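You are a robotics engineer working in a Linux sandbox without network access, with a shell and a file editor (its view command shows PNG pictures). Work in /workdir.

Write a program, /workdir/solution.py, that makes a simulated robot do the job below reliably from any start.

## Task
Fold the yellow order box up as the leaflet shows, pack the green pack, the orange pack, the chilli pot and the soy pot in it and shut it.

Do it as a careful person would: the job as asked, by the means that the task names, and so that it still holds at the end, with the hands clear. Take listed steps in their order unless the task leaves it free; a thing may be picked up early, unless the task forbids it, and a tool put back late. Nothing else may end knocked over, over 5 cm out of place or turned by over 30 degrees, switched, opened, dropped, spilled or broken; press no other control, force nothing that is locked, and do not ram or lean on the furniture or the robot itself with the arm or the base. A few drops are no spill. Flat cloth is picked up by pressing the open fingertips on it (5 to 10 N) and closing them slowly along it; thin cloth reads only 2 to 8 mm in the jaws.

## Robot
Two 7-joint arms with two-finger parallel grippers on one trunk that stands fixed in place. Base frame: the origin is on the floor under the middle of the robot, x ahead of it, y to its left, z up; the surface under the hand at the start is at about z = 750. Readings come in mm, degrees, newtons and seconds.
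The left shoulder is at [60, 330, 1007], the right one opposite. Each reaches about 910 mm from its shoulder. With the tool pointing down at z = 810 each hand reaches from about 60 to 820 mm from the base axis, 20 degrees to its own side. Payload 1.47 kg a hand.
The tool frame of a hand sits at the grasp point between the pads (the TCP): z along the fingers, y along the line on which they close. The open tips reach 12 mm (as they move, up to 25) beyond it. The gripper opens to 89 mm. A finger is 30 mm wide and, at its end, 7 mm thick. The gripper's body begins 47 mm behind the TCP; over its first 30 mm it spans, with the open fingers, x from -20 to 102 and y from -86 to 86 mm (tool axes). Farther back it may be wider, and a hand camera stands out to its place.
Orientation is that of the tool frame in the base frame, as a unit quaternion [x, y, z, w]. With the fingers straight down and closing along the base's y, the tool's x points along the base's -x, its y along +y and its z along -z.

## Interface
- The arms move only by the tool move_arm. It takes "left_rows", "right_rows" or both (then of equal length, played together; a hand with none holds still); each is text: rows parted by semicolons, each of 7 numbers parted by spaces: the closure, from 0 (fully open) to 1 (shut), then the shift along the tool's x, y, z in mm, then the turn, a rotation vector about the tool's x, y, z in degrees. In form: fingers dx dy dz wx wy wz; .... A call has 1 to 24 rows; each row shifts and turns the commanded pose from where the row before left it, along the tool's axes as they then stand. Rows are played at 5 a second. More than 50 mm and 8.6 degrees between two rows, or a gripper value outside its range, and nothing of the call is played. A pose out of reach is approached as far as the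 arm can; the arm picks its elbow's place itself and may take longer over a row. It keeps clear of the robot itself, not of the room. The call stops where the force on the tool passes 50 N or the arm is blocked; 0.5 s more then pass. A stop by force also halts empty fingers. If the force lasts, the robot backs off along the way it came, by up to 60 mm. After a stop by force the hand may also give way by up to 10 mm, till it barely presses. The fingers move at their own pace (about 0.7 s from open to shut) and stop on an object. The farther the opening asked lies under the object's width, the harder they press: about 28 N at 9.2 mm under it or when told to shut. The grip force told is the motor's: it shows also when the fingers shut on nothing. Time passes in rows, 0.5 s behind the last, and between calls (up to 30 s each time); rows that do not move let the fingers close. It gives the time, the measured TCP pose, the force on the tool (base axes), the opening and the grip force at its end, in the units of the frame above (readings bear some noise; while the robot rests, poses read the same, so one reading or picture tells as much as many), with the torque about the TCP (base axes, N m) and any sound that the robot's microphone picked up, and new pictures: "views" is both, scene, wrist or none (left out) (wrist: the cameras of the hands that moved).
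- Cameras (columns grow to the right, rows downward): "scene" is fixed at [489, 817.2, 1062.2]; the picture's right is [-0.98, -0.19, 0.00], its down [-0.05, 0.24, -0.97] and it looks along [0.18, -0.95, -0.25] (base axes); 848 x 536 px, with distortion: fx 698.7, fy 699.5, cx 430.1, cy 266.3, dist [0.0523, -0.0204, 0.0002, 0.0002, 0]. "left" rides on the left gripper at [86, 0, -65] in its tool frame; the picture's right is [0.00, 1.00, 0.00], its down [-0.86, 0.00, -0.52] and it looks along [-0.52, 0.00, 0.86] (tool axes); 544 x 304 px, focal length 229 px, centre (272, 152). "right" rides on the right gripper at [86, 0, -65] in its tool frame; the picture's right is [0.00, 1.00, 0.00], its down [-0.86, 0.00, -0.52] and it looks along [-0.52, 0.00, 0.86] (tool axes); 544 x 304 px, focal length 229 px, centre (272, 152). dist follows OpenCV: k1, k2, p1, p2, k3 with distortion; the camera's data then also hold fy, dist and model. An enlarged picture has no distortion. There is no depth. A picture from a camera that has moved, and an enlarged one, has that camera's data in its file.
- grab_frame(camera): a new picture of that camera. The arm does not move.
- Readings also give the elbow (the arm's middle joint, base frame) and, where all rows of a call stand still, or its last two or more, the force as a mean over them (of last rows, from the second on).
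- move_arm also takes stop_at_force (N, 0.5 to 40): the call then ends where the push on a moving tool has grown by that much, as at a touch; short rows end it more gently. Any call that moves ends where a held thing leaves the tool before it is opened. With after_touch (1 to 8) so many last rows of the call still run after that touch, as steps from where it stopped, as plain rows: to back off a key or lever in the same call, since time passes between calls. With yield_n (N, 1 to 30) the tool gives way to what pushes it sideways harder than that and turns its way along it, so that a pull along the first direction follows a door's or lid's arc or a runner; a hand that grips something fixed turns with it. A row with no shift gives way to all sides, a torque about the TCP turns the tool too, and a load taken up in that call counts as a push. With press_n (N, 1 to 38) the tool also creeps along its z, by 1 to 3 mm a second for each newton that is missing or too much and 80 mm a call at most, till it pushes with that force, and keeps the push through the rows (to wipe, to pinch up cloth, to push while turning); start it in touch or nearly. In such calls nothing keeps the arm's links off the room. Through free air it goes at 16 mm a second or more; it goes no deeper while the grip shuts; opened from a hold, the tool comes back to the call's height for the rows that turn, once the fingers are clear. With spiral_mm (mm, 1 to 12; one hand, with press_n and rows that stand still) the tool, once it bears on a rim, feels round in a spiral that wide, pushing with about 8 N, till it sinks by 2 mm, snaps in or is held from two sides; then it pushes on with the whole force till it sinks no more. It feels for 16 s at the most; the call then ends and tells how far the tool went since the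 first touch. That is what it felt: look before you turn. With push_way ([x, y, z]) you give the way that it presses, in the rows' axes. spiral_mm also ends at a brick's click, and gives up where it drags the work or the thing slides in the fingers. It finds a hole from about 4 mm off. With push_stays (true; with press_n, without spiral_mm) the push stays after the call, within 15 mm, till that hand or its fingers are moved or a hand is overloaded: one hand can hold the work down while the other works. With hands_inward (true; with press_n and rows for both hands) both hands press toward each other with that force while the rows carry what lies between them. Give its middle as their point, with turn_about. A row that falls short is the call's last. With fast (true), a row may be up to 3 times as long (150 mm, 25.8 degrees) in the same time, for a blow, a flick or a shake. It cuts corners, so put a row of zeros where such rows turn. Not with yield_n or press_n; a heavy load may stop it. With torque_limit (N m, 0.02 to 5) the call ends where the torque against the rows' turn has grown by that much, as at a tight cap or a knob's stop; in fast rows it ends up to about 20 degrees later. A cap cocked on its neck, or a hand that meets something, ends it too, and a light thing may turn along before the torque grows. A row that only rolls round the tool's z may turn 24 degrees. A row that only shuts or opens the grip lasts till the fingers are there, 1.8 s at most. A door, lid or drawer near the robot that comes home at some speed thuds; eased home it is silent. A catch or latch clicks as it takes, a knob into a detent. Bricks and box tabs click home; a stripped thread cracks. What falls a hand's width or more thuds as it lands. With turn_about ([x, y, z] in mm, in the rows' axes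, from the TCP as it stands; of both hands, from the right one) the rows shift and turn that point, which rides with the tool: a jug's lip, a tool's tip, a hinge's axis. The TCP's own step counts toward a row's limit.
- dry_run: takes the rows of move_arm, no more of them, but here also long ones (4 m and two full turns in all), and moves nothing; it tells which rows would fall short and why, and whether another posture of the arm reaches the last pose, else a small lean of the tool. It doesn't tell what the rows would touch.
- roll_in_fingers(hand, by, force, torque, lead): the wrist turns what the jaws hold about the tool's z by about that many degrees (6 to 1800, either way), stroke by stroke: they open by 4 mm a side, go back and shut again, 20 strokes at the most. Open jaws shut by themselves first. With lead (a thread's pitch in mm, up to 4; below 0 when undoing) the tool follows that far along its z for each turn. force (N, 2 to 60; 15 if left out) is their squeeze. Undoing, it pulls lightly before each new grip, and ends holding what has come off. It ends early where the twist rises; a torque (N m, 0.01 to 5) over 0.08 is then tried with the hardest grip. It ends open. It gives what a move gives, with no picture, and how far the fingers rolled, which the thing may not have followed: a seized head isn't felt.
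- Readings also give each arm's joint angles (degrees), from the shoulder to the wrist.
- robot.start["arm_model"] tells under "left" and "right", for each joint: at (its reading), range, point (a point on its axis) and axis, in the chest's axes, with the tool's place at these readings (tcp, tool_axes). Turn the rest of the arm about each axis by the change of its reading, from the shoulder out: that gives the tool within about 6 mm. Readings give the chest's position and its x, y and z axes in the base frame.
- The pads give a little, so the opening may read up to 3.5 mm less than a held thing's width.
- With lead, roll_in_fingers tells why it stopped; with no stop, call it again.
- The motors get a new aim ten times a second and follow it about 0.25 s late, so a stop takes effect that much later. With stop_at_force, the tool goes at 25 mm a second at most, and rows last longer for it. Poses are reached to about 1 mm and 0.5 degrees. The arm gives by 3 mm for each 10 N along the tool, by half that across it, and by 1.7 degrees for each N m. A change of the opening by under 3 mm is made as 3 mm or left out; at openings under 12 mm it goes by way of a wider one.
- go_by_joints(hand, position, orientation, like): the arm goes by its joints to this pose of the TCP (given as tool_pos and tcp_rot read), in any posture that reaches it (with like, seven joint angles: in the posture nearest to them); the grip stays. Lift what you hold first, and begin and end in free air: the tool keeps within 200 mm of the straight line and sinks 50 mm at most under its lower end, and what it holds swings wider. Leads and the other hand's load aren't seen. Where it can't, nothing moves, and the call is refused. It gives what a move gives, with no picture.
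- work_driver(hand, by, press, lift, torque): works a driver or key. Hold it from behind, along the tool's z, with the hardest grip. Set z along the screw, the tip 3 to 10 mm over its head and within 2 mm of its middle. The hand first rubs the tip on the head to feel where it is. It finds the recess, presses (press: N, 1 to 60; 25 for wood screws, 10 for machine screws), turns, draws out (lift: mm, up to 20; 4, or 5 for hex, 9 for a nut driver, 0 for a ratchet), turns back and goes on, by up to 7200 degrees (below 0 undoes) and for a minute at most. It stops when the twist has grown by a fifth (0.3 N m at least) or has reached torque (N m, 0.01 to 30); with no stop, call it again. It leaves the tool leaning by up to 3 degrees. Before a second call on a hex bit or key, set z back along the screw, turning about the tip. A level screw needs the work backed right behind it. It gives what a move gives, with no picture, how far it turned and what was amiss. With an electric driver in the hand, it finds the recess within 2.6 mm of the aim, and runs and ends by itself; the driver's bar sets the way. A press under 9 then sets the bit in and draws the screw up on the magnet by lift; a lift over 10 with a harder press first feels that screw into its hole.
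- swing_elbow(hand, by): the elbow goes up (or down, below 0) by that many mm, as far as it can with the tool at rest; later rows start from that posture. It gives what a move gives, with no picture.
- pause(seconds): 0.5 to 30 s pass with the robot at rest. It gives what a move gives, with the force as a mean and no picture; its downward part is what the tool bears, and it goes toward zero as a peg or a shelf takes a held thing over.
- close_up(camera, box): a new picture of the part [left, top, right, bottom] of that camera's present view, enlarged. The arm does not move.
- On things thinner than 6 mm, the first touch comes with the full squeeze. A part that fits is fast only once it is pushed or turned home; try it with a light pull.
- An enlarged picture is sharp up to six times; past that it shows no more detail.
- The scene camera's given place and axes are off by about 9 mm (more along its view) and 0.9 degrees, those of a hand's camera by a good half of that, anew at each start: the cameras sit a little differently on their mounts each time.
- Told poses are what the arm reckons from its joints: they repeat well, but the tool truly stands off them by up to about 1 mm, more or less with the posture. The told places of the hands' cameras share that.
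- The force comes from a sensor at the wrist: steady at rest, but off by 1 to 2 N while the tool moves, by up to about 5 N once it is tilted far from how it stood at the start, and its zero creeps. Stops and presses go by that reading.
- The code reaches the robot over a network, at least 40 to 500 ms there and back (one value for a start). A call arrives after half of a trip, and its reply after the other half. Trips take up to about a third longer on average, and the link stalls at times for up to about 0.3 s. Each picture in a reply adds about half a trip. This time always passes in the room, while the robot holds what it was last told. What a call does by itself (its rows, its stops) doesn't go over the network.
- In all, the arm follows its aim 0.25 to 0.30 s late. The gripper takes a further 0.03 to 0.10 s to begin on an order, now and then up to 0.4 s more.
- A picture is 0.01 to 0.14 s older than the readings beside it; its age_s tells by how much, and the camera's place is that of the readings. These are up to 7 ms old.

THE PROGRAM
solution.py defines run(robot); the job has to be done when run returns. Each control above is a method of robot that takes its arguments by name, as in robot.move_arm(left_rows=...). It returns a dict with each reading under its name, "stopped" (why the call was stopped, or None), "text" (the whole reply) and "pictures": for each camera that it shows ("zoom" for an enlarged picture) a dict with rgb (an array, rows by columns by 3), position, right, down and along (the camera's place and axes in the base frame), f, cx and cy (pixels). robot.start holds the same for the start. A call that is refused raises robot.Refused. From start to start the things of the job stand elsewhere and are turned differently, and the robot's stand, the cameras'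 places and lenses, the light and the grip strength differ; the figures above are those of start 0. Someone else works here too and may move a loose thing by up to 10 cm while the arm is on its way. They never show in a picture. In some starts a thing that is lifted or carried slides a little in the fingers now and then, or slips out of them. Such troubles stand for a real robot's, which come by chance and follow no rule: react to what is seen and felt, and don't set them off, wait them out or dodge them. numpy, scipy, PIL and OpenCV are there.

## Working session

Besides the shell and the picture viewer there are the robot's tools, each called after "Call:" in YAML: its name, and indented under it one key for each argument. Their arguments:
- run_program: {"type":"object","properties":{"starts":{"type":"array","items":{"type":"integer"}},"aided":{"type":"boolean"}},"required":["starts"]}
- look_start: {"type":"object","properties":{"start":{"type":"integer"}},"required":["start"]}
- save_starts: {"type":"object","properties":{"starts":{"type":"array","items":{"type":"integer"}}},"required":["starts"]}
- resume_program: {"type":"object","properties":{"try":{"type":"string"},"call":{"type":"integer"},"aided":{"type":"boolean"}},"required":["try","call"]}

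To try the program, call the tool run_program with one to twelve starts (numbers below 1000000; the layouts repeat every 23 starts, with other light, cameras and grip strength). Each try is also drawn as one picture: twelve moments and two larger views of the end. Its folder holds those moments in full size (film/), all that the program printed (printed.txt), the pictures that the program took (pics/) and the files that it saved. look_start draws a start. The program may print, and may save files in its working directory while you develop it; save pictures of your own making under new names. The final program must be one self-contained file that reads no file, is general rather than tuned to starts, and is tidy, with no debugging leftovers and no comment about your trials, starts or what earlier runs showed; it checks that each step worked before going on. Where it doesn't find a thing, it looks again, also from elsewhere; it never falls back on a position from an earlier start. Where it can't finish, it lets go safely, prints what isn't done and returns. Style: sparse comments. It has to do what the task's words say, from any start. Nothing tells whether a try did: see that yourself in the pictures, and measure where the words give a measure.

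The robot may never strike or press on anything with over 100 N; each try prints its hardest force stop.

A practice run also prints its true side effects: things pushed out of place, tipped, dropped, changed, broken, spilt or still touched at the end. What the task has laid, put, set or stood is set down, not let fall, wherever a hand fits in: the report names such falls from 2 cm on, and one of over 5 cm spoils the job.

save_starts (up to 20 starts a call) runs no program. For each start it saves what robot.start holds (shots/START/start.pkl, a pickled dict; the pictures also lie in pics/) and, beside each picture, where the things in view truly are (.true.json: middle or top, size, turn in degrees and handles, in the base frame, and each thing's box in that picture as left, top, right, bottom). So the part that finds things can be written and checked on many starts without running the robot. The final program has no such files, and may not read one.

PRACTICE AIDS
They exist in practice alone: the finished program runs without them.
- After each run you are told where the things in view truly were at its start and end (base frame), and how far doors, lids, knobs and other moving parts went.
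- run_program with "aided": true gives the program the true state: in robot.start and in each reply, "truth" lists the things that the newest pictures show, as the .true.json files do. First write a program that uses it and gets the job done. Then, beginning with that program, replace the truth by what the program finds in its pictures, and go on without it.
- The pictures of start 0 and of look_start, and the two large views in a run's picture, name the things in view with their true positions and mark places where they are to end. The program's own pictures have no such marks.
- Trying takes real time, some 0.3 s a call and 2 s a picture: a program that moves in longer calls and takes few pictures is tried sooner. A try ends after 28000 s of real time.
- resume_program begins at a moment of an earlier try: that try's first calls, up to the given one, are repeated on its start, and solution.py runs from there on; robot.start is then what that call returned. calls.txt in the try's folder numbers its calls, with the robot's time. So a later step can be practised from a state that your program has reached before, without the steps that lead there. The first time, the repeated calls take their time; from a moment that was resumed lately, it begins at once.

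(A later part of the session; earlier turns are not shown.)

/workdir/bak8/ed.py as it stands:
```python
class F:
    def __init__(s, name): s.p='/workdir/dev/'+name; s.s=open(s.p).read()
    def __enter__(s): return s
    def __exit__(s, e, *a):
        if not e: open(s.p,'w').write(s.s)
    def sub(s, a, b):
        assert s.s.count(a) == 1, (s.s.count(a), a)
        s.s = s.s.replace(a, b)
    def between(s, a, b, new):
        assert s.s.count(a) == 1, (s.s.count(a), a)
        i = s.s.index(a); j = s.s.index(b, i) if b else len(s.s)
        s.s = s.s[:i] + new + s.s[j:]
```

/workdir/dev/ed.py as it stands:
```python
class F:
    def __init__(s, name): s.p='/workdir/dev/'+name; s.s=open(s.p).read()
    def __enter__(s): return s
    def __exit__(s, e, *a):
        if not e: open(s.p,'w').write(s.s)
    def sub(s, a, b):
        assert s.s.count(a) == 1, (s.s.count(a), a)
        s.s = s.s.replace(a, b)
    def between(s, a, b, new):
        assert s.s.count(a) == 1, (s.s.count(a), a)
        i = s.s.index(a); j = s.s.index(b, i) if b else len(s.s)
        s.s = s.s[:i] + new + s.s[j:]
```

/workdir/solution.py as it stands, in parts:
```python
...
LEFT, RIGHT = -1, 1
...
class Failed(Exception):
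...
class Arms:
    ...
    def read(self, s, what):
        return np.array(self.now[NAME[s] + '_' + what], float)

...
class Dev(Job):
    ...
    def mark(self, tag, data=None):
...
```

```bash
cd /workdir && sed -n 400,800p dev/ops.py
```

```text
    def grip_front(self, s, wall=57):
        def hand(h, gap, wall=wall):
            pose = self.P(s, 45, -HALF_Y, 1 + h, gap, 90, out=38)
            return self.about(pose, [0, -HALF_Y, 1], [90 - wall, 0, 0])
        # Leaning outward first takes the wrist round its stretched posture.
        self.travel(s, hand(100, 36, 90).moved(self.box.R @ [0, -35, 0]), 110)
        self.go(s, hand(85, 36))
        self.go(s, [hand(24, 36), hand(24, 0), hand(24, 0)], 15)

    def pusher(self, s, u, z, gap, out, y=10, back=-42):
        """Pose that puts the lowest corner of the finger nearer the box's middle at (u, y, z)."""
        return self.P(s, u, y, z, gap, 0, out, back, at=(-14, -gap / 2 - 3))

    def come_beside(self, s):
        self.travel(s, self.pusher(s, 240, 110, 0, 45, -30, 0), 110)
        # Far from the shoulder, the elbow has to stand out a little for the wrist to lean toward the robot.
        if self.arms.read(s, 'joint angles')[1] > 8:
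            self.arms.jump(s, self.arms.aim[s], 24)

    def roll_wall(self, s, lifted, upright=None):
        """The other hand lifts the box until a finger fits under the flat wall, and then holds it on the table."""
        def lifter(a):
            t = (a - 30) / 60
            return self.pusher(s, HALF_X + 92 * cosd(a) + 12 * sind(a), 92 * sind(a) - 12 * cosd(a), 56 * t, 45 - 45 * t, -30, 0)
        self.come_beside(s)
        self.travel(s, self.pusher(s, 240, 26, 0, 45, -30, 0), 0)
        lower = self.arms.aim[-s]
        self.go(-s, lifted, 12, carrying=True)
        self.go(s, self.pusher(s, 192, 26, 0, 45, -30, 0), 15, carrying=True)
        self.mark('under %.1f' % self.arms.read(-s, 'opening'))
        keys = [self.arms.aim[s].toward(lifter(30), t) for t in np.linspace(0.125, 1, 8)]
        self.arms.move({s: keys, -s: lower}, 10, carrying=True, stop_at_force=20)
        if self.arms.aim[-s].tip[2] > lower.tip[2] + 10:
            raise Failed('the box slipped in the fingers')
        self.go(s, [lifter(a) for a in arc(30, 90)] + [self.pusher(s, HALF_X + 10, 94, 56, 0, -20, -24)], 14)
        self.mark('up')
        if upright:
            self.go(-s, upright, 8)
        keys = [self.pusher(s, 96 - 40 * sind(a) + 7 * cosd(a), 57 + 40 * cosd(a) + 3 * sind(a), 56, 0, -20, -24) for a in arc(10, 90, 10)]
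        self.go(s, keys, 6)
        self.go(s, [self.pusher(s, u, z, gap, 0, -20, -24) for u, z, gap in ((54, 42, 52), (60, 26, 40), (76, 20, 21))], 5)
        self.mark('150')
        def cage(z, gap=7, u=97.5, y=25, back=-42):
            return self.P(s, u, y, z, gap, back=back)
        self.go(s, [cage(27, 22, 89, -7, -24), cage(30, 22, 89), cage(24, 22, 89)], 6)
        self.arms.clicks = 0
        self.go(s, [cage(23, 12, 94), cage(23), cage(23), cage(16)], 4)
        for z in range(13, 2, -2):
            self.go(s, cage(z), 2)
            if self.arms.read(s, 'force')[2] > 16 or self.arms.clicks > 1:
                break
        self.mark('pressed %d' % z)
        for k in range(5):
            if self.arms.clicks > 1:
                break
            self.go(s, [cage(z - k // 2, gap) for gap in (13, 13, 0, 0, 0, 0, 13, 13)], 14)
        self.go(s, [cage(z, 24), cage(28, 24, 96), self.astride(s, 24)], 6)
        self.mark('latched %d after %d' % (self.arms.clicks, k))
        if not self.arms.clicks:
            print('No click was heard from the %s wall; a look will tell whether it stays up.' % NAME[s])
        self.angles.update(dict.fromkeys(['front', 'back', ('outer', s), ('top', s), ('inner', s)], 90))
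        self.angles.update(dict.fromkeys([('front ear', s), ('back ear', s)], 90))

    def astride(self, s, gap, up=0, aside=0, back=-24):
        """Pose with the jaws either side of a finished side wall."""
        return self.P(s, 96 + aside, -7 - 0.45 * aside, 28 + up, gap, back=back)

    def roll_right_wall(self):
        self.grip_front(LEFT)
        self.square_back(RIGHT)
        self.mark('gripped')
        grip = self.arms.aim[LEFT]
        self.roll_wall(RIGHT, self.about(grip, [-217, 0, 0], [0, -9, 0]).moved([0, 0, 22]),
                       [self.about(grip, [0, -HALF_Y, 1], [-33, 0, 0])])
        self.go(RIGHT, [self.astride(RIGHT, 0)] * 3)
        free = self.arms.aim[LEFT].moved(gap=30)
        self.go(LEFT, [free, free, free.moved(-free.R[:, 2] * 70)], 20)

    def roll_left_wall(self):
        if not self.is_at(RIGHT, self.astride(RIGHT, 0)):
            self.come_beside(RIGHT)
            self.go(RIGHT, [self.astride(RIGHT, 26, 90, 90, 0), self.astride(RIGHT, 26, 90, 90), self.astride(RIGHT, 26, 60)])
            self.go(RIGHT, [self.astride(RIGHT, gap) for gap in (26, 0, 0, 0)], 15)
        if self.arms.read(RIGHT, 'opening') < 2.5:
            raise Failed('the right wall is not between the jaws')
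        self.roll_wall(LEFT, self.astride(RIGHT, 0, 66))
        for s in (LEFT, RIGHT):
            self.go(s, [self.astride(s, 26, *place) for place in ((), (), (60,), (90, 90))], 20)


class Packing(Tray):
    def holds(self, s):
        return 1.5 < self.arms.read(s, 'opening') - self.squeeze < 8

    def item_hand(self, name, place, z, gap=None, lean=16):
        """Pose for holding the item at this place, z above the table."""
        x, y, _ = place.origin
        return Place(x, y, self.box.origin[2], place.yaw).pose(
            1, 0, 0, z + (15 if is_pack(name) else 9), self.squeeze if gap is None else gap, back=lean)

    def grip(self, s, name, place, z, room, lean):
        """Comes down round the item and closes on it no further than needed; tells whether it is held."""
        width = ITEMS[name][0]
        def hand(up, gap=None):
            return self.item_hand(name, place, z + up, gap, lean)
        self.go(s, [hand(55, width + room), hand(28, width + room)], 15)
        if not self.arms.move({s: hand(0, width + room)}, 4, stop_at_force=6):
            self.go(s, hand(0, width + 8), 10)
            for self.squeeze in [47] if is_pack(name) else [35, 31, 27][:1 + 2 * (name in self.fallen)]:
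                self.go(s, [hand(0)] * 2, 10)
                self.mark('gripped %s %s' % (self.arms.read(s, 'opening'), self.arms.read(s, 'finger_force')))
                if self.holds(s):
                    return True
        self.go(s, [self.arms.aim[s].moved(gap=width + room)] * 2 + [hand(55, width + room)], 15)
        return False

    def take(self, s, name, lean):
        """Grips an item on the table after a look from close above; returns its place, turned like the hand."""
        width, fallen, views = ITEMS[name][0], name in self.fallen, []
        def stance(yaw=None):
            item = self.items[name]
            keyed = is_pack(name) or item.tilt == ON_SIDE
            if yaw is None:
                # Near the standing box the camera has to point away from it.
                inward = -50 if lean and np.linalg.norm(item.origin - self.box.origin) < 230 else 70 * (lean and not keyed)
                yaw = bearing(s, self.item_hand(name, item, 0, width, lean)) - 90 + s * inward
            return Place(*item.origin, yaw + keyed * wrap(2 * (item.yaw - yaw)) / 2)
        for _ in range(6):
            before = stance()
            for z in (65, 150):
                self.travel(s, in_reach(s, self.item_hand(name, before, z, width + 28, lean)), 70 + 170 * fallen)
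                # From one side alone, a fallen pot's lid and foot look alike.
                views = views[-2:] * (fallen and not is_pack(name)) + self.look([s])
                if self.spot(name, views, before.origin, 150):
                    break
            else:
                self.search([name])
            at = stance(before.yaw)
            if np.linalg.norm(at.origin - before.origin) < 20 and abs(wrap(at.yaw - before.yaw)) < 15:
                if z > 65:
                    self.travel(s, self.item_hand(name, at, 55, width + 28, lean), 70)
                if self.grip(s, name, at, 0, 28, lean):
                    return at
                views = []
        raise Failed('the %s could not be gripped' % name)

    def carry(self, s, name, way, step=20):
        """Takes the held item along a way of (place, height, gap, lean) and notes where it got to, or was lost."""
        stop = self.arms.move({s: [self.item_hand(name, *key) for key in way]}, step, carrying=True)
        self.items[name] = Place(*self.arms.aim[s].tip[:2], self.box.origin[2], way[-1][0].yaw)
        self.mark('carried %s' % self.holds(s))
        self.lost = not self.holds(s)
        if self.lost:
            print('The %s slipped out of the fingers.' % name)
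            self.fallen.add(name)
        elif stop:
            raise Failed('the %s was stopped on its way' % name)
        else:
            self.arms.sync(s)

    def set_down(self, s, name, level, room):
        """Lowers what is still held until it stands, lets go and lifts the hand."""
        here = self.arms.aim[s]
        if self.holds(s):
            foot = self.item_hand(name, self.box, level).tip[2]
            self.arms.move({s: here.moved([0, 0, foot - here.tip[2]])}, 4, carrying=True, stop_at_force=5)
        free = self.arms.aim[s].moved(gap=ITEMS[name][0] + room)
        self.go(s, [free] * 3 + [free.moved([0, 0, self.box.origin[2] + 95 - free.tip[2]])], 12)

    def move_aside(self, name, goal):
        s = self.side(name)
        for _ in range(3):
            at = self.take(s, name, 0)
            self.carry(s, name, [(at, 6, None, 0), (Place(*goal, at.yaw), 6, None, 0)], 10)
            self.set_down(s, name, 0, 20)
            if not self.lost:
                return
        raise Failed('the %s could not be moved aside' % name)

    def over(self, s, x, y, skew=0):
        """An item's place in or beside the box; toward the box the hand turns its camera away from the lid."""
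        return Place(*self.box.world([x, y, 0]), self.box.yaw + skew + s * np.interp(s * x, [60, 270], [180, 135]))

    def withdraw(self, s, name):
        here = self.arms.aim[s]
        self.go(s, here.moved([0, 0, self.box.origin[2] + 100 - here.tip[2]]), 12)
        x = self.box.local(here.tip)[0]
        if abs(x) < 100:
            self.go(s, [self.item_hand(name, self.over(s, u, -15), 95, here.gap) for u in (x, s * 270)])

    def leave_in_box(self, s, name):
        self.set_down(s, name, CARD, 4)
        self.withdraw(s, name)

    def way_to(self, at, there, z):
        """From close to the box the way leads outward first."""
        (u, y, _), aside = self.box.local(at.origin), self.box.local(there.origin)[0]
        out = Place(*self.box.world([aside if abs(u) < 230 else u, y, 0]), at.yaw)
        return [(at, z), (out, z)] + [(Place(*there.origin, yaw), z) for yaw in arc(at.yaw, there.yaw, 45)]

    def turn_up(self, s, name, at):
        """Tips a fallen pot a quarter turn back. If it lies on its side, which its width in the jaws confirms,
        with its lid away from the camera, it is only turned about."""
        pot = self.items[name]
        if pot.tilt == ON_SIDE and self.arms.read(s, 'opening') > 36.5 and abs(wrap(at.yaw - pot.yaw)) > 90:
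            self.carry(s, name, self.way_to(at, self.over(s, s * 270, -15), 10))
        else:
            there = Place(*self.box.world([s * 280, -15, 0]), self.box.yaw - s * 80)
            self.carry(s, name, self.way_to(at, there, 10) + [(there, 22, None, -52)])
        self.set_down(s, name, 0, 20)

    def carry_in(self, name, x, y):
        """Takes the item from the table and sets it down at (x, y) in the box."""
        s = self.side(name)
        at = self.take(s, name, 16)
        if self.items[name].tilt:
            return self.turn_up(s, name, at)
        way = [(self.over(s, u, v), z) for u, v, z in ((s * 170, -15, 72), (x, -15, 72), (x, y, 68), (x, y, 36))]
        self.carry(s, name, self.way_to(at, self.over(s, s * 270, -15), 38) + way)
        self.leave_in_box(s, name)

    def reach_in(self, s, name, at, gap):
        self.travel(s, self.item_hand(name, self.over(s, s * 270, -15), 95, gap), 240)
        self.go(s, [self.item_hand(name, place, 95, gap) for place in (self.over(s, self.box.local(at.origin)[0], -15), at)])

    def draw_inward(self, name, to):
        """Where no finger fits in beside the item, the fingertips draw it toward the box's middle by its top."""
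        u, v, _ = self.seat(name)
        s, top = RIGHT if u > 0 else LEFT, self.items[name].origin[2] - self.box.origin[2] + ITEM_TOP
        def hand(z):
            return self.P(1, np.clip(u, -72, 72), np.clip(v, -33, 30), z, 0, 180, back=-16, at=(12.5, 0))
        self.reach_in(s, name, self.over(s, u, -15), 0)
        self.go(s, [hand(100), hand(top + 20)], 15)
        if self.arms.move({s: hand(top - 10)}, 2, carrying=True, stop_at_force=3):
            pressed = self.arms.aim[s].moved([0, 0, -1.2])
            drawn = pressed.moved(self.box.R[:, 0] * (s * to - u))
            self.go(s, [pressed, pressed, drawn, drawn, drawn.moved([0, 0, 6])], 3)
            self.mark('drawn')
        self.withdraw(s, name)

    def shift_in_box(self, name, x, y):
        """Takes up an item that lies elsewhere in the box and sets it down at (x, y), or on the table if it is tipped."""
        s, width, item, (u, v, skew) = self.side(name), ITEMS[name][0], self.items[name], self.seat(name)
        level = item.origin[2] - self.box.origin[2]
        # Beside a pot, only the thin ends of the fingers fit in between the packs.
        z = level + 9 * (level < 10 and not is_pack(name))
        at = self.over(s, np.clip(u, -50, 50), np.clip(v, -33, 30), np.clip(skew, -35, 35))
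        if abs(u) > 54:
            return self.draw_inward(name, 42)
        self.reach_in(s, name, at, width + 8)
        if not self.grip(s, name, at, z, 8, 16):
            return self.leave_in_box(s, name)
        if item.tilt:
            way = [(self.over(s, u, -15), z - level + up) for u, up in ((u, 72), (s * 170, 72), (s * 270, 38))]
            self.carry(s, name, [(at, z - level + 72)] + way)
            return self.leave_in_box(s, name) if self.lost else self.set_down(s, name, 0, 20)
        lift = z - level + (36 if level > 10 or np.hypot(u - x, v - y) > 25 else 8)
        self.carry(s, name, [(at, lift), (self.over(s, x, y), lift)], 10)
        self.leave_in_box(s, name)

    def seat(self, name):
        """Where the item lies in the box's frame, and how far it is turned from a lie that suits the jaws."""
        item = self.items[name]
        period = 180 if is_pack(name) else 90 if item.tilt == ON_SIDE else 1
        return *self.box.local(item.origin)[:2], (item.yaw - self.box.yaw + period / 2) % period - period / 2

    def seen_in_box(self, name):
        """Whether the last survey shows the item in the box; if it is seen nowhere, it is taken to be beside it."""
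        u, v, _ = self.seat(name)
        if self.spot(name, self.views, self.box.world([0, 0, CARD]), 90, boxed=True):
            u, v, _ = self.seat(name)
            return abs(u) < HALF_X - 12 and abs(v) < HALF_Y - 12
        if name not in self.fallen and not is_pack(name):
            self.fallen.add(name)
            return self.seen_in_box(name)
        self.items[name] = Place(*self.box.world([np.copysign(220, u), v, 0]), self.items[name].yaw)
        return False

    def stands(self, name):
        return not self.items[name].tilt and self.items[name].origin[2] < self.box.origin[2] + 10

    def pack(self, name, x, y):
        boxed = False
        for _ in range(10):
            self.attempt(self.shift_in_box if boxed else self.carry_in, name, x, y)
            self.survey()
            boxed = abs(self.seat(name)[0]) < 190 and self.seen_in_box(name)
            if boxed:
                u, v, skew = self.seat(name)
                in_place = (u * np.sign(x) > 32 if x else abs(u) < 17) and abs(v - y) < 12 and abs(skew) < 14
                if in_place and self.stands(name) and not self.lost:
                    return
        raise Failed('the %s did not come to lie in its place' % name)

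    def spread(self):
        """Opens the jaws between the packs to make room for the pots."""
        def hand(z, gap, y=4):
            return self.P(RIGHT, 0, y, z, gap, 180, back=-16)
        self.travel(RIGHT, hand(100, 0, -21), 100)
        self.go(RIGHT, [hand(75, 0), hand(20, 0)], 12)
        self.go(RIGHT, [hand(20, gap) for gap in (15, 15, 22, 22, 28, 28, 34, 34, 40, 40, 45, 45, 45, 38)], 15)
        self.go(RIGHT, [hand(75, 38), hand(105, 38, -21)], 15)
        self.go(RIGHT, self.P(RIGHT, 270, -15, 110, 38, -130, back=-16))

    def outlying(self, name):
        """Whether a pack lies where a wing of the lid will come down; no wall hides it from the camera opposite."""
        across = [view for view in self.views if view.s * self.seat(name)[0] < 0]
        self.spot(name, across, self.box.world([0, 0, CARD]), 90, boxed=True)
        return abs(self.seat(name)[0]) > 51.5


class Closing(Packing):
    """Steps 6 and 7 of the leaflet."""

    def pinch_lid(self):
        """Takes the lid by its top and breaks its crease in; the light box would slide away from a stiff one."""
        def hand(z, gap):
            return self.P(RIGHT, 20, HALF_Y, z, gap, -90)
        self.travel(RIGHT, hand(245, 50), 245)
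        self.go(RIGHT, [hand(160, 50), hand(160, 0), hand(160, 0)], 20)
        bends = [*arc(0, 48, 4), *arc(48, -4, 4), 0]
        self.go(RIGHT, [self.about(hand(160, 0), [0, HALF_Y, WALL + 1], [a, 0, 0]) for a in bends], 10)

    def fold_wing(self, s):
        """The near finger takes the wing round its crease, then the jaws shut on wing and lid."""
        def finger(a, off=0):
            return self.touching(s, [90 + 35 * cosd(a), HALF_Y - 35 * sind(a), 122], [sind(a), cosd(a), 0], off, near=46,
                                 cam=90, out=57, back=np.interp(a, [30, 90], [20, 0]))
        def jaws(gap):
            return self.P(s, 60, HALF_Y - max(gap / 2 - 6.5, 0), 122, gap, 90, 57)
        self.travel(s, finger(0, 14).moved(self.box.R @ [s * 60, 0, 25]), 130)
        self.go(s, [finger(0, 14)] + [finger(a) for a in arc(0, 135, 12)], 12)
        self.go(s, [jaws(gap) for gap in (28, 13, 0, 0, 13, 13, 0, 0, 0)], 13)
        self.mark('wing pinched %s %s' % (self.arms.read(s, 'opening'), self.arms.read(s, 'finger_force')))
        if not 3.5 < self.arms.read(s, 'opening') < 14:
            raise Failed('the %s wing is not between the jaws' % NAME[s])
        self.angles['wing', s] = 100

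    def let_wing_go(self, s):
        def hand(u, gap):
            return self.P(s, u, HALF_Y + 7 - gap / 2, 122, gap, 90, 57)
        self.go(s, [hand(60, 14), hand(60, 72), hand(60, 72)], 12)
        self.go(s, [hand(125, 72), hand(190, 72).moved([0, 0, 30])], 25)

    def fold_tuck(self):
        def finger(a, off=0):
            return self.touching(RIGHT, [25, HALF_Y - 38 * sind(a), 173 + 38 * cosd(a)], [0, cosd(a), sind(a)], off, out=20)
        self.travel(RIGHT, finger(0, 10), 240)
        self.go(RIGHT, [finger(a) for a in arc(0, 146, 12)], 10)
        self.go(RIGHT, [finger(a) for a in arc(130, 70, 15)] + [finger(70, 25)], 15)
        self.angles['tuck'] = 72
        self.go(RIGHT, self.shifted(RIGHT, [170, 0, 0]))

    def fold_left_wing(self):
        """The right hand holds the lid while the left folds its wing; then the left holds on for the other flaps."""
        self.pinch_lid()
        self.fold_wing(LEFT)
        free = self.arms.aim[RIGHT].moved(gap=40)
        self.go(RIGHT, [free, free, free.moved([0, 0, 85])], 25)

    def backstop(self):
        """A lid that has been down once no longer springs against the far finger, and the box would slide away."""
        def hand(u, y):
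            return self.touching(LEFT, [u, y, 32], [0, 1, 0], out=55, back=20)
        self.travel(LEFT, hand(190, 90).moved([0, 0, 50]), 130)
        self.go(LEFT, [hand(170, 90), hand(0, 90)], 25)
        self.go(LEFT, hand(0, HALF_Y + 1), 8)

    def lower_lid(self):
        """The far finger pushes the lid down while the near one keeps the tuck flap inside the front wall."""
        def hand(a, gap, tilt=0, r=72):
            y, z = HALF_Y - r * sind(a) + cosd(a), WALL + 1 + r * cosd(a) + sind(a)
            return self.P(RIGHT, 10, y, z, gap, -90, back=-tilt, at=(0, gap / 2))
        again = self.angles['lid'] > 25
        if again:
            keys = [hand(48, 86, r=88).moved([0, 0, 30]), hand(52, 86, r=88), hand(57, 80, r=80)]
            self.backstop()
        else:
            keys = [hand(a, 86, r=min(100, 100 - a * 28 / 48)) for a in arc(-6, 48, 6)] + [hand(57, 86)]
        self.travel(RIGHT, keys[0], 215)
        self.go(RIGHT, keys[1:] + [hand(58, 62), hand(59, 50, 7)] + [hand(60, 38.5, 14)] * 3, 8)
        self.mark('tuck in')
        self.go(RIGHT, [hand(a, 38.5, 14) for a in arc(60, 72, 2)], 4)
        self.mark('lid 72')
        self.arms.move({RIGHT: [hand(73, 62, 14), hand(89, 60, r=78)]}, 4, stop_at_force=12)
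        self.mark('lid 89')
        self.go(RIGHT, self.shifted(RIGHT, [0, 0, 45]), 10)
        if again:
            self.go(LEFT, [self.shifted(LEFT, by) for by in ([0, 25, 0], [190, 25, 20])], 25)

    def press_lid(self, force):
        self.travel(RIGHT, self.P(RIGHT, 0, -42, 125, 0, -90), 125)
        self.arms.move({RIGHT: self.P(RIGHT, 0, -42, 52, 0, -90)}, 4, stop_at_force=force)
        self.mark('lid pressed')
        self.go(RIGHT, self.shifted(RIGHT, [0, 0, 50]), 10)
```

```bash
cd /workdir && cat dev/see.py
```

```text
# ---------------------------------------------------------------- pictures

def hand_parts(pose):
    """Corners of convex parts that together cover a hand."""
    g, r = pose.gap / 2, reach(pose.gap)
    parts = [[(a * x, b * y, z) for a in (-1, 1) for x, y, z in shape] for b in (-1, 1) for shape in (
        [(16, g, r), (16, g + 8, r), (16, g, r - 48), (16, g + 8, r - 48), (10, g + 14, r - 13), (10, g + 14, r - 48)],
        [(15, g + 2, r - 38), (15, g + 20, r - 38), (15, 0, -60), (8, g + 52, r - 62), (8, g + 52, r - 82)])]
    parts.append([(a * x, b * y, z) for a in (-1, 1) for b in (-1, 1) for x, y, z in ((25, 52, -47), (45, 50, -260))])
    parts.append([(x, b * 17, z) for b in (-1, 1) for x, z in ((75, -62), (115, -70), (115, -110), (30, -130))])
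    return [np.array(part) @ pose.R.T + pose.tcp for part in parts]


class View:
    """A hand camera's picture, white-balanced, with its yellow pixels and those that the hands hide."""

    def __init__(self, s, picture, hands, mount):
        self.s, self.picture, self.hands, self.mount = s, picture, hands, mount
        rgb = picture['rgb'].astype(np.float32)
        other = [part for part in hand_parts(hands[-s]) if ((part - picture['position']) @ picture['along']).min() > 20]
        self.hidden = self.cover(hand_parts(hands[s])[:4] + other)
        self.hidden = cv2.dilate(self.hidden, np.ones((5, 5), np.uint8) if mount.any() else np.ones((21, 21), np.uint8))
        top, low = rgb.max(axis=2), rgb.min(axis=2)
        grey = (low > 0.7 * top) & (low > 40) & (top < 245) & (self.hidden == 0)
        tint = np.median(rgb[grey] / rgb[grey][:, 1:2], axis=0) if grey.sum() > 2000 else 1
        self.rgb = (rgb / tint).astype(np.float32)
        r, g, b = cv2.split(cv2.GaussianBlur(self.rgb, (0, 0), 0.7))
        self.yellow = ((g - b > 0.45 * (g + 8)) & (g > 0.6 * r) & (g < 0.98 * r)).astype(np.float32)
        self.vote = (2 * self.yellow - 1) * (self.hidden == 0)

    def project(self, points):
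        p = self.picture
        axes = np.column_stack([p['right'], p['down'], p['along']])
        q = ((points - np.asarray(p['position'])) @ axes - self.mount[:3]) @ turn(self.mount[3:] / 10)
        return q[..., :2] / np.maximum(q[..., 2:], 5) * p['f'] + [p['cx'] - 0.5, p['cy'] - 0.5]

    def cover(self, parts):
        mask = np.zeros(self.picture['rgb'].shape[:2], np.uint8)
        corners = np.round(self.project(np.vstack(parts)) * 8).astype(np.int32)
        for part in np.split(corners, np.cumsum([len(part) for part in parts])[:-1]):
            cv2.fillConvexPoly(mask, cv2.convexHull(part), 1, shift=3)
        return mask


def pick(image, at, outside=0):
    return cv2.remap(image, at.astype(np.float32), None, cv2.INTER_LINEAR, borderValue=outside)


def plane(place, z, half, step):
    """Points of a level square round the place; the first index runs along its x."""
    g = np.arange(-(half // step), half // step + 1) * step
    return place.world(np.dstack([*np.meshgrid(g, g, indexing='ij'), np.full((len(g), len(g)), z)]))


def panel_frames(box, angles):
    frames = {None: (box.R, box.world([0, 0, CARD / 2]))}
    for name, (parent, point, axis, _) in PANELS.items():
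        R, t = frames[parent]
        fold, point = turn(np.multiply([*axis, 0], angles.get(name, 0))), np.array([*point, 0])
        frames[name] = R @ fold, t + R @ (point - fold @ point)
    return frames


def panel_corners(box, angles):
    frames = panel_frames(box, angles)
    return [np.array(outline) @ frames[name][0][:, :2].T + frames[name][1] for name, (*_, outline) in PANELS.items()]


def panel_edges(box, angles):
    """For points all along the panels' outlines: place, direction of the edge and normal of the panel."""
    frames, rows = panel_frames(box, angles), []
    for name, (points, directions) in EDGES.items():
        R, t = frames[name]
        rows.append([points @ R.T + t, directions @ R.T, np.broadcast_to(R[:, 2], points.shape)])
    return np.concatenate(rows, axis=1)


def find_blank(views, z):
    """Best place for the flat blank anywhere on the table."""
    step, best = 6, (-np.inf, None)
    shape = np.zeros((101, 101), np.float32)
    for *_, outline in PANELS.values():
        cv2.fillPoly(shape, [np.int32(np.round(np.array(outline)[:, ::-1] / step + 50))], 1)
    shape += 0.5 * (shape - cv2.dilate(shape, np.ones((9, 9), np.uint8)))
    for yaw in range(-180, 180, 8):
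        grid = plane(Place(500, 0, z, yaw), CARD, 620, step)
        votes = np.clip(sum(pick(view.vote, view.project(grid)) for view in views), -1, 1)
        score = cv2.filter2D(votes, -1, shape, borderType=cv2.BORDER_CONSTANT)
        i = np.unravel_index(score.argmax(), score.shape)
        best = max(best, (score[i], Place(*grid[i][:2], z, yaw)), key=lambda entry: entry[0])
    return best[1]


class Shape:
    """Fits the box's place, and the angles of the creases named, to its outline in the pictures."""

    def __init__(self, views, box, angles, creases=()):
        self.views, self.z, self.angles, self.creases = views, box.origin[2], angles, list(creases)
        self.guess = np.array([*box.origin[:2], box.yaw] + [angles.get(name, 0) for name in creases], float)
        self.values = self.guess

    def model(self, values=None):
        x, y, yaw, *angles = self.values if values is None else values
        return Place(x, y, self.z, yaw), {**self.angles, **dict(zip(self.creases, angles))}

    def overlap(self, values):
        corners = panel_corners(*self.model(values))
        doubt = 0.4 * np.abs(values - self.guess)[3:].sum()
        return sum(cv2.sumElems(view.vote * view.cover(corners))[0] for view in self.views) - doubt

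    def improve(self, candidates):
        score, values = max(((self.overlap(values), values) for values in candidates), key=lambda entry: entry[0])
        better = score > self.score
        if better:
            self.score, self.values = score, values
        return better

    def search(self):
        self.score, unit = self.overlap(self.values), np.eye(len(self.values))
        ways = [*unit[:2], unit[0] + unit[1], unit[0] - unit[1], 0.4 * unit[2], *1.5 * unit[3:]]
        for step in (4, 48, 24, 12, 6, 3, 1.5):
            for _ in range(8):
                if not any([self.improve([self.values + step * way, self.values - step * way]) for way in ways]):
                    break
            for name, way in zip(self.creases, unit[3:]):
                if step in (48, 6) and 'ear' in name[0]:
                    self.improve([self.values + (angle - self.values @ way) * way for angle in range(-50, 121, 8)])
        return self

    def match_edges(self, view, span):
        """Which outline points border the background, their outward normals and how far out the picture has them."""
        points, directions, _ = panel_edges(*self.model())
        cover, at = view.cover(panel_corners(*self.model())).astype(np.float32), view.project(points)
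        out = (view.project(points + directions) - at) @ [[0, 1], [-1, 0]]
        out /= np.linalg.norm(out, axis=1, keepdims=True) + 1e-9
        out *= np.sign(np.diff(pick(cover, at[:, None] + out[:, None] * [[2], [-2]])) + 1e-6)
        t = np.arange(-span - 2.5, span + 2.6, 0.5)
        line = at[:, None] + out[:, None] * t[:, None]
        model, yellow, blue = pick(cover, line), pick(view.yellow, line), pick(view.rgb[..., 2], line)
        drop = yellow[:, :-10] + yellow[:, 3:-7] - yellow[:, 7:-3] - yellow[:, 10:] - 0.03 * np.abs(t[5:-5])
        k = drop.argmax(axis=1)
        near = np.take_along_axis(blue, k[:, None] + np.arange(1, 11), axis=1)
        rise = near[:, -1:] - near[:, :3].mean(axis=1, keepdims=True)
        card = np.clip((near[:, -1:] - near) / np.maximum(rise, 1), 0, 1).sum(axis=1)
        offset = np.where(rise[:, 0] > 25, t[k + 1] - 0.25 + card / 2, t[k + 5])
        border = (model[:, (t < -0.9) & (t > -4)].min(axis=1) > 0.5) & (model[:, (t > 1.4) & (t < 4)].max(axis=1) < 0.5)
        border &= pick(view.hidden, line, 1).max(axis=1) == 0
        use = border & (drop.max(axis=1) > 1.2)
        return use, out[use], (at * out).sum(axis=1)[use] + offset[use], border.sum()

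    def refine(self, mounts=()):
        """Least squares on the outline; the cameras' mounts, if given, are fitted too. Sets `quality`,
        the share of the outline that lies where the model has it."""
        n = len(self.values)
        for span in (7, 4, 2.5):
            matches, start = [self.match_edges(view, span) for view in self.views], self.values

            def misses(x):
                for mount, values in zip(mounts, x[n:].reshape(-1, 6)):
                    mount[:] = values
                points, _, normals = panel_edges(*self.model(x[:n]))
                rows = []
                for view, (use, out, seen, _) in zip(self.views, matches):
                    faces = [(view.project(points[use] + side * normals[use]) * out).sum(axis=1) for side in (-1, 1)]
                    rows.append(np.maximum(*faces) - seen)
                return np.concatenate(rows + [(x[:n] - start) / 20, x[n:] / 8])
            fit = least_squares(misses, np.concatenate([self.values, *mounts]), loss='soft_l1', f_scale=0.4, max_nfev=12)
            self.values, left = fit.x[:n], misses(fit.x)[:-len(fit.x)]
        self.quality = (np.abs(left) < 1.5).sum() / max(sum(match[3] for match in matches), 60)
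        return self


def flap_angle(views, box, angles, name):
    """The angle at which a flap's free edges lie best on edges in the pictures; it may stand in front of other card."""
    points, directions = EDGES[name]
    free = np.abs(points[:, 0]) > 100

    def contrast(angle):
        R, t = panel_frames(box, {**angles, name: angle})[name]
        total = 0
        for view in views:
            at = view.project(points[free] @ R.T + t)
            out = (view.project((points + directions)[free] @ R.T + t) - at) @ [[0, 1], [-1, 0]]
            line = at[:, None] + out[:, None] / np.linalg.norm(out, axis=1)[:, None, None] * [[-1.5], [0], [1.5]]
            total += np.minimum(np.ptp(np.log(pick(view.rgb[..., 1], line) + 10), axis=1), 0.4).mean()
        return total
    return max(range(30, 111, 2), key=contrast)


def item_sketch(name, step, foot):
    """An item as seen in the plane of its top, where its foot appears shifted by `foot`:
    its colours, its extent, the part of its top that has its own colour, and a pack's stars and the label round them."""
    width, colour = ITEMS[name]
    n = 2 * ((np.array([27, 45] if width > 45 else [21, 21]) + np.abs(foot)) // step).astype(int) + 1
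    x, y = np.meshgrid(*[(np.arange(3 * k) - 1.5 * k + 0.5) * step / 3 for k in n], indexing='ij')

    def outline(t):
        u, v = x - t * foot[0], y - t * foot[1]
        return (abs(u) < 26 - 3 * t) & (abs(v - 1) < 43.5 - 3 * t) if width > 45 else np.hypot(u, v) < 20 - 6 * t
    top, whole = outline(0), np.any([outline(t) for t in np.linspace(0, 1, 5)], axis=0)
    if width > 45:
        ink = ((y > 17.5) | (abs(x) > 24.5) | (y < -41)) + 0.35 * (abs(x) < 20) * ((abs(y - 7) < 3) * 1.0 - (abs(y - 29.5) < 3.5))
    else:
        ink = (np.hypot(x, y) < 16.7) - 0.3 * (np.hypot(x, y) < 8)
    image = 220 + ink[..., None] * np.subtract(colour, 220)
    star = np.hypot(abs(x) - 10, abs(y + 12.7) - 8.3)
    image[(star < 5.5) & (width > 45)] = 210, 180, 110
    image[~top] = np.multiply(colour, 0.6)
    return [cv2.resize(a.astype(np.float32), (int(n[1]), int(n[0])), interpolation=cv2.INTER_AREA)
            for a in (image, whole, top * (ink > 0.9), star < 4.5, (star > 8) & (star < 12))]


def match_item(view, name, place, half, step, sides):
    """Best match of the item, turned like the place, in a square round it."""
    def mean(values, weights):
        return cv2.filter2D(values, -1, weights / weights.sum(), borderType=cv2.BORDER_CONSTANT)

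    def damp_glare(rgb):
        return rgb - 0.6 * rgb.mean(axis=2, keepdims=True)
    eye = place.local(view.picture['position'])
    image, whole, ink, stars, label = item_sketch(name, step, eye[:2] * ITEM_TOP / eye[2] * sides)
    image = damp_glare(image)
    image = (image - np.average(image.reshape(-1, 3), axis=0, weights=whole.ravel())) * whole[..., None]
    grid = plane(place, ITEM_TOP, half + step * max(whole.shape) / 2, step)
    at = view.project(grid)
    rgb = pick(view.rgb, at)
    seen = damp_glare(rgb)
    together = sum(cv2.filter2D(seen[..., c], -1, image[..., c]) for c in range(3)) / np.sqrt((image ** 2).sum() * whole.sum())
    spread = np.sqrt(np.maximum(mean((seen ** 2).sum(axis=2), whole) - (mean(seen, whole) ** 2).sum(axis=2), 0) + 40)
    own, red = np.subtract(*ITEMS[name][1][:2]), mean(rgb[..., 0] - rgb[..., 1], ink)
    fits = red / own > 0.1 if abs(own) > 50 else abs(red) < 18
    fits &= (mean(np.float32(pick(view.hidden, at, 1)), whole) < 0.1) & (mean(pick(view.yellow, at), ink) < 0.3)
    if is_pack(name):
        tan = (rgb[..., 0] - rgb[..., 2]) / (rgb.sum(axis=2) + 30)
        fits = fits * np.clip(0.6 + 12 * (mean(tan, stars) - mean(tan, label)), 0.6, 1)
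    score = together / spread * fits * (np.linalg.norm(grid[..., :2] - place.origin[:2], axis=2) <= half)
    i = np.unravel_index(score.argmax(), score.shape)
    return score[i], Place(*grid[i][:2], place.origin[2], place.yaw)


def find_item(view, name, around, half, sides=True):
    """Score and place of the item's best match within `half` of a point; in the box its sides do not show."""
    def best(places, turns, half, step):
        matches = [match_item(view, name, Place(*place.origin, place.yaw + by), half, step, sides)
                   for place in places for by in (turns if pack else [0])]
        return max(matches, key=lambda match: match[0])
    pack = is_pack(name)
    rough = [match_item(view, name, Place(*around, yaw), half, 3 if pack else 2.5, False) for yaw in range(0, 360, 20 if pack else 360)]
    _, place = best([place for _, place in sorted(rough, key=lambda match: -match[0])[:8]], (-7, 0, 7), 10 if pack else 24, 2)
    return best([place], range(-6, 7, 2), 4, 1)


def pot_masks(eye, tilt, step):
    """A tipped pot as seen in the plane of an upright one's top: its coloured parts, its white ones and a margin."""
    R, middle = turn([-tilt, 0, 0]), np.array([0, -6, 17.5] if tilt == ON_SIDE else [0, 0, 14.5])
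    ring, n = np.array([[cosd(a), sind(a), 0] for a in range(0, 360, 15)]), 2 * int(50 // step) + 1

    def covered(*discs):
        rays = np.vstack([radius * ring + [0, 0, height] for radius, height in discs]) @ R.T + middle - eye
        at = (eye[:2] + rays[:, :2] * (ITEM_TOP - eye[2]) / rays[:, 2:]) * 3 / step + 3 * n // 2
        return cv2.fillConvexPoly(np.zeros((3 * n, 3 * n), np.uint8), cv2.convexHull(np.int32(np.round(at[:, ::-1]))), 1) > 0
    cup, lid = covered((13, -14.5), (18, 11.5)), covered((20, 11.5), (20, 14.5))
    ink = cup & ~lid | covered((16.3, 14.5)) if (eye - middle) @ R[:, 2] > 13 else cup
    masks = ink, lid & ~ink, covered((18, -19.5), (25, 19.5)) & ~cup & ~lid
    return [cv2.resize(np.float32(mask), (n, n), interpolation=cv2.INTER_AREA) / max(mask.sum() / 9, 1) for mask in masks]


def find_fallen_pot(views, name, areas, edge):
    """Score and place of a pot that may lie any way up, in one of the areas (point, radius) and behind the table's edge."""
    def features(view):
        r, g, b = cv2.split(view.rgb)
        top, low, table = np.maximum(r, g) + 1, view.rgb.min(axis=2), np.median(g[view.hidden == 0])
        if name == 'chilli pot':
            own = 3.5 * (r - g - 1.5 * np.maximum(g - b, 0)) / (r + 20)
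        else:
            own = np.minimum(2.2 - 2.4 * top / table, 4 * low / top - 1.2)
        return np.clip(cv2.merge([own, low / 190, np.ones_like(r)]), 0, 1) * (view.hidden == 0)[..., None]

    def match(place, half, step):
        grid, scores = plane(place, ITEM_TOP, half + 40, step), []
        for view, image in zip(views, images):
            eye = np.asarray(view.picture['position'])
            ink, lid, margin = pot_masks(place.local(eye), place.tilt, step)
            own, white, seen = cv2.split(pick(image, view.project(grid)))
            own *= edge.local(eye + (grid - eye) * (eye[2] - edge.origin[2]) / (eye[2] - grid[..., 2:]))[..., 1] > 3
            fit = cv2.filter2D(own, -1, ink - 0.7 * margin - 0.3 * lid) + cv2.filter2D(white, -1, 0.6 * lid - 0.3 * (ink + margin))
            scores.append(fit * (cv2.filter2D(seen, -1, margin) > 0.8))
        within = (np.linalg.norm(grid[..., :2] - place.origin[:2], axis=2) <= half) & (edge.local(grid)[..., 1] > 5)
        score = (0.6 * np.max(scores, axis=0) + 0.4 * np.sum(scores, axis=0)) * within
        i = np.unravel_index(score.argmax(), score.shape)
        return score[i], Place(*grid[i][:2], place.origin[2], place.yaw, place.tilt)

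    def best(matches, n):
        return sorted(matches, key=lambda match: -match[0])[:n]
    images = [features(view) for view in views]
    tiles = [np.add(around, [x, y, 0]) for around, half in areas for x in arc(-half, half, 70) for y in arc(-half, half, 70)
             if np.hypot(x, y) < half]
    poses = [(0, 0), (0, UPSIDE_DOWN)] + [(yaw, ON_SIDE) for yaw in range(0, 360, 20)]
    rough = best([match(Place(*tile, *pose), 50, 3) for tile in tiles for pose in poses], 30)
    return best([match(Place(*place.origin, place.yaw + by, place.tilt), 8, 1) for _, place in rough for by in (-7, 0, 7)], 1)[0]
```

```bash
cd /workdir/dev && python3 - <<'E'
from ed import F
with F('ops.py') as f:
    f.sub("""        if self.arms.read(RIGHT, 'opening') < 2.5:
            raise Failed('the right wall is not between the jaws')""","""        self.mark('pinch %s %s' % (self.arms.read(RIGHT, 'opening'), self.arms.read(RIGHT, 'finger_force')))
        if self.arms.read(RIGHT, 'opening') < 2.5:
            raise Failed('the right wall is not between the jaws')""")
E
cd /workdir && ./mkdev && tail -5 solution.py
```

```text
plain_run = run
def run(robot):
    global LOG
    LOG = open('log.txt', 'w')
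    plain_run(robot)
```

Call:
run_program:
  starts: [82,85,86,87,88,90,91,77,79,69,70,71]
  aided: true

```text
start 82: the program ran to its end; ended at 1156 s after 499 calls; force stops 0; side effects: none; picture: runs/055_start82/film.png
truly, at the start (base frame, mm): yellow order box middle [567.0, 32.0, 751.0], turned -98.0 degrees; green pack middle [517.0, 317.0, 764.0], turned -77.0 degrees; yellow order box inside top [571.0, 32.0, 752.0], turned -98.0 degrees; orange pack middle [537.0, -335.0, 764.0], turned -116.0 degrees; chilli pot middle [674.0, 298.0, 764.0], turned -80.0 degrees; soy pot middle [646.0, -359.0, 764.0], turned -61.0 degrees; yellow order box left front ear middle [501.0, 165.0, 751.0], turned to -0.0 degrees (shut 90.0, open 0.0); yellow order box front wall middle [481.0, 45.0, 751.0], turned to 0.0 degrees (shut 90.0, open 0.0); yellow order box left outer wall middle [586.0, 158.0, 751.0], turned to -0.0 degrees (shut 90.0, open 0.0); yellow order box left wall top middle [590.0, 189.0, 751.0], turned to 0.0 degrees (shut 90.0, open 0.0); yellow order box left inner wall middle [595.0, 219.0, 751.0], turned to 0.0 degrees (shut 90.0, open 0.0); yellow order box left back ear middle [670.0, 140.0, 751.0], turned to 0.0 degrees (shut 90.0, open 0.0); yellow order box right front ear middle [465.0, -75.0, 751.0], turned to -0.0 degrees (shut 90.0, open 0.0); yellow order box right inner wall middle [539.0, -154.0, 751.0], turned to 0.0 degrees (shut 90.0, open 0.0); yellow order box back wall middle [653.0, 20.0, 751.0], turned to -0.0 degrees (shut 90.0, open 0.0); yellow order box right wall top middle [544.0, -124.0, 751.0], turned to 0.0 degrees (shut 90.0, open 0.0)
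truly, at the end (base frame, mm): yellow order box left wall top middle [496.0, 75.0, 808.0], turned to 92.4 degrees (shut 90.0, open 0.0); yellow order box right wall top middle [484.0, -117.0, 808.0], turned to 87.1 degrees (shut 90.0, open 0.0); yellow order box left outer wall middle [496.0, 77.0, 780.0], turned to 89.5 degrees (shut 90.0, open 0.0); yellow order box left lid wing middle [494.0, 64.0, 785.0], turned to 103.2 degrees (shut 90.0, open 0.0); yellow order box right outer wall middle [484.0, -119.0, 780.0], turned to 89.5 degrees (shut 90.0, open 0.0); yellow order box left inner wall middle [496.0, 72.0, 780.0], turned to 86.8 degrees (shut 90.0, open 0.0); yellow order box right lid wing middle [484.0, -107.0, 785.0], turned to 101.2 degrees (shut 90.0, open 0.0); yellow order box right inner wall middle [484.0, -114.0, 780.0], turned to 92.1 degrees (shut 90.0, open 0.0); yellow order box lid middle [490.0, -21.0, 806.0], turned to 91.0 degrees (shut 90.0, open 0.0); yellow order box back wall middle [548.0, -24.0, 780.0], turned to 91.1 degrees (shut 90.0, open 0.0); yellow order box front wall middle [431.0, -18.0, 779.0], turned to 89.3 degrees (shut 90.0, open 0.0); yellow order box tuck flap middle [433.0, -18.0, 778.0], turned to 88.6 degrees (shut 90.0, open 0.0)
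truly, parts that move: yellow order box left front ear turns from 90 (shut) to 0 (open) degrees: -0 at the start, -0.1 to 159.3 on the way, 89.5 at the end; yellow order box front wall turns from 90 (shut) to 0 (open) degrees: 0 at the start, 0 to 135.8 on the way, 89.3 at the end; yellow order box left outer wall turns from 90 (shut) to 0 (open) degrees: -0 at the start, -0 to 90.4 on the way, 89.5 at the end; yellow order box left wall top turns from 90 (shut) to 0 (open) degrees: 0 at the start, 0 to 103.2 on the way, 92.4 at the end; yellow order box left inner wall turns from 90 (shut) to 0 (open) degrees: 0 at the start, 0 to 98.4 on the way, 86.8 at the end; yellow order box left back ear turns from 90 (shut) to 0 (open) degrees: 0 at the start, -62.7 to 148.2 on the way, 89.5 at the end; yellow order box right front ear turns from 90 (shut) to 0 (open) degrees: -0 at the start, -0.1 to 160.1 on the way, 89.5 at the end; yellow order box right inner wall turns from 90 (shut) to 0 (open) degrees: 0 at the start, -0.3 to 114.8 on the way, 92.1 at the end
The box is folded, packed and shut.

start 85: the program ran to its end; ended at 1153 s after 467 calls; force stops 0; side effects: none; picture: runs/055_start85/film.png
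truly, at the start (base frame, mm): yellow order box middle [590.0, -24.0, 751.0], turned -124.0 degrees; green pack middle [600.0, 264.0, 764.0], turned -64.0 degrees; yellow order box inside top [594.0, -27.0, 752.0], turned -124.0 degrees; orange pack middle [607.0, -394.0, 764.0], turned -101.0 degrees; chilli pot middle [692.0, 256.0, 764.0], turned -91.0 degrees; soy pot middle [705.0, -406.0, 764.0], turned -98.0 degrees; yellow order box right inner wall middle [485.0, -180.0, 751.0], turned to 0.0 degrees (shut 90.0, open 0.0); yellow order box right wall top middle [502.0, -155.0, 751.0], turned to 0.0 degrees (shut 90.0, open 0.0); yellow order box right front ear middle [451.0, -77.0, 751.0], turned to -0.0 degrees (shut 90.0, open 0.0); yellow order box right outer wall middle [519.0, -130.0, 751.0], turned to -0.0 degrees (shut 90.0, open 0.0); yellow order box right back ear middle [593.0, -173.0, 751.0], turned to 0.0 degrees (shut 90.0, open 0.0); yellow order box front wall middle [519.0, 24.0, 751.0], turned to 0.0 degrees (shut 90.0, open 0.0); yellow order box right lid wing middle [673.0, -215.0, 751.0], turned to 0.0 degrees (shut 90.0, open 0.0); yellow order box left front ear middle [588.0, 124.0, 751.0], turned to -0.0 degrees (shut 90.0, open 0.0); yellow order box back wall middle [663.0, -73.0, 751.0], turned to -0.0 degrees (shut 90.0, open 0.0); yellow order box lid middle [734.0, -121.0, 751.0], turned to -0.0 degrees (shut 90.0, open 0.0)
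truly, at the end (base frame, mm): yellow order box left wall top middle [541.0, 79.0, 808.0], turned to 96.4 degrees (shut 90.0, open 0.0); yellow order box right wall top middle [535.0, -113.0, 808.0], turned to 87.0 degrees (shut 90.0, open 0.0); yellow order box left outer wall middle [541.0, 82.0, 780.0], turned to 89.6 degrees (shut 90.0, open 0.0); yellow order box right outer wall middle [535.0, -115.0, 780.0], turned to 89.5 degrees (shut 90.0, open 0.0); yellow order box left lid wing middle [540.0, 68.0, 785.0], turned to 103.2 degrees (shut 90.0, open 0.0); yellow order box right lid wing middle [534.0, -102.0, 785.0], turned to 101.3 degrees (shut 90.0, open 0.0); yellow order box right inner wall middle [535.0, -110.0, 780.0], turned to 92.2 degrees (shut 90.0, open 0.0); yellow order box left inner wall middle [541.0, 77.0, 779.0], turned to 82.9 degrees (shut 90.0, open 0.0); yellow order box lid middle [538.0, -17.0, 806.0], turned to 91.1 degrees (shut 90.0, open 0.0); yellow order box back wall middle [596.0, -19.0, 780.0], turned to 91.0 degrees (shut 90.0, open 0.0); yellow order box front wall middle [479.0, -15.0, 779.0], turned to 89.3 degrees (shut 90.0, open 0.0); yellow order box tuck flap middle [481.0, -15.0, 778.0], turned to 88.5 degrees (shut 90.0, open 0.0)
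truly, parts that move: yellow order box right inner wall turns from 90 (shut) to 0 (open) degrees: 0 at the start, -0.2 to 107.5 on the way, 92.2 at the end; yellow order box right wall top turns from 90 (shut) to 0 (open) degrees: 0 at the start, -0.3 to 88.3 on the way, 87 at the end; yellow order box right front ear turns from 90 (shut) to 0 (open) degrees: -0 at the start, -0.1 to 160.8 on the way, 89.5 at the end; yellow order box right outer wall turns from 90 (shut) to 0 (open) degrees: -0 at the start, -0 to 90.4 on the way, 89.5 at the end; yellow order box right back ear turns from 90 (shut) to 0 (open) degrees: 0 at the start, -53.6 to 147.8 on the way, 89.5 at the end; yellow order box front wall turns from 90 (shut) to 0 (open) degrees: 0 at the start, 0 to 136.4 on the way, 89.3 at the end; yellow order box right lid wing turns from 90 (shut) to 0 (open) degrees: 0 at the start, 0 to 172 on the way, 101.3 at the end; yellow order box left front ear turns from 90 (shut) to 0 (open) degrees: -0 at the start, -0.1 to 160.3 on the way, 89.5 at the end
The box is folded, packed and shut.

start 86: the program ran to its end; ended at 1150 s after 476 calls; force stops 0; side effects: none; picture: runs/055_start86/film.png
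truly, at the start (base frame, mm): yellow order box middle [446.0, -88.0, 751.0], turned -54.0 degrees; green pack middle [423.0, 210.0, 764.0], turned -98.0 degrees; yellow order box inside top [449.0, -86.0, 752.0], turned -54.0 degrees; orange pack middle [433.0, -429.0, 764.0], turned -97.0 degrees; chilli pot middle [581.0, 218.0, 764.0], turned -96.0 degrees; soy pot middle [584.0, -457.0, 764.0], turned -80.0 degrees; yellow order box left outer wall middle [371.0, 15.0, 751.0], turned to -0.0 degrees (shut 90.0, open 0.0); yellow order box left wall top middle [353.0, 40.0, 751.0], turned to 0.0 degrees (shut 90.0, open 0.0); yellow order box right front ear middle [448.0, -237.0, 751.0], turned to -0.0 degrees (shut 90.0, open 0.0); yellow order box left back ear middle [444.0, 61.0, 751.0], turned to 0.0 degrees (shut 90.0, open 0.0); yellow order box left inner wall middle [336.0, 64.0, 751.0], turned to 0.0 degrees (shut 90.0, open 0.0); yellow order box front wall middle [375.0, -139.0, 751.0], turned to 0.0 degrees (shut 90.0, open 0.0); yellow order box left front ear middle [305.0, -39.0, 751.0], turned to -0.0 degrees (shut 90.0, open 0.0); yellow order box right outer wall middle [520.0, -191.0, 751.0], turned to -0.0 degrees (shut 90.0, open 0.0); yellow order box right wall top middle [538.0, -216.0, 751.0], turned to 0.0 degrees (shut 90.0, open 0.0); yellow order box back wall middle [516.0, -37.0, 751.0], turned to -0.0 degrees (shut 90.0, open 0.0)
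truly, at the end (base frame, mm): yellow order box right wall top middle [489.0, -111.0, 808.0], turned to 90.9 degrees (shut 90.0, open 0.0); yellow order box left wall top middle [480.0, 81.0, 808.0], turned to 96.1 degrees (shut 90.0, open 0.0); yellow order box right outer wall middle [489.0, -113.0, 780.0], turned to 89.5 degrees (shut 90.0, open 0.0); yellow order box right lid wing middle [487.0, -103.0, 785.0], turned to 96.3 degrees (shut 90.0, open 0.0); yellow order box left outer wall middle [479.0, 83.0, 780.0], turned to 89.6 degrees (shut 90.0, open 0.0); yellow order box left lid wing middle [479.0, 70.0, 785.0], turned to 103.2 degrees (shut 90.0, open 0.0); yellow order box right inner wall middle [488.0, -108.0, 780.0], turned to 88.4 degrees (shut 90.0, open 0.0); yellow order box left inner wall middle [480.0, 78.0, 779.0], turned to 83.1 degrees (shut 90.0, open 0.0); yellow order box lid middle [484.0, -15.0, 806.0], turned to 91.1 degrees (shut 90.0, open 0.0); yellow order box back wall middle [542.0, -12.0, 780.0], turned to 91.0 degrees (shut 90.0, open 0.0); yellow order box front wall middle [425.0, -18.0, 779.0], turned to 89.3 degrees (shut 90.0, open 0.0); yellow order box tuck flap middle [427.0, -18.0, 778.0], turned to 88.5 degrees (shut 90.0, open 0.0); box leaflet middle [870.0, -91.0, 883.0], turned -83.0 degrees
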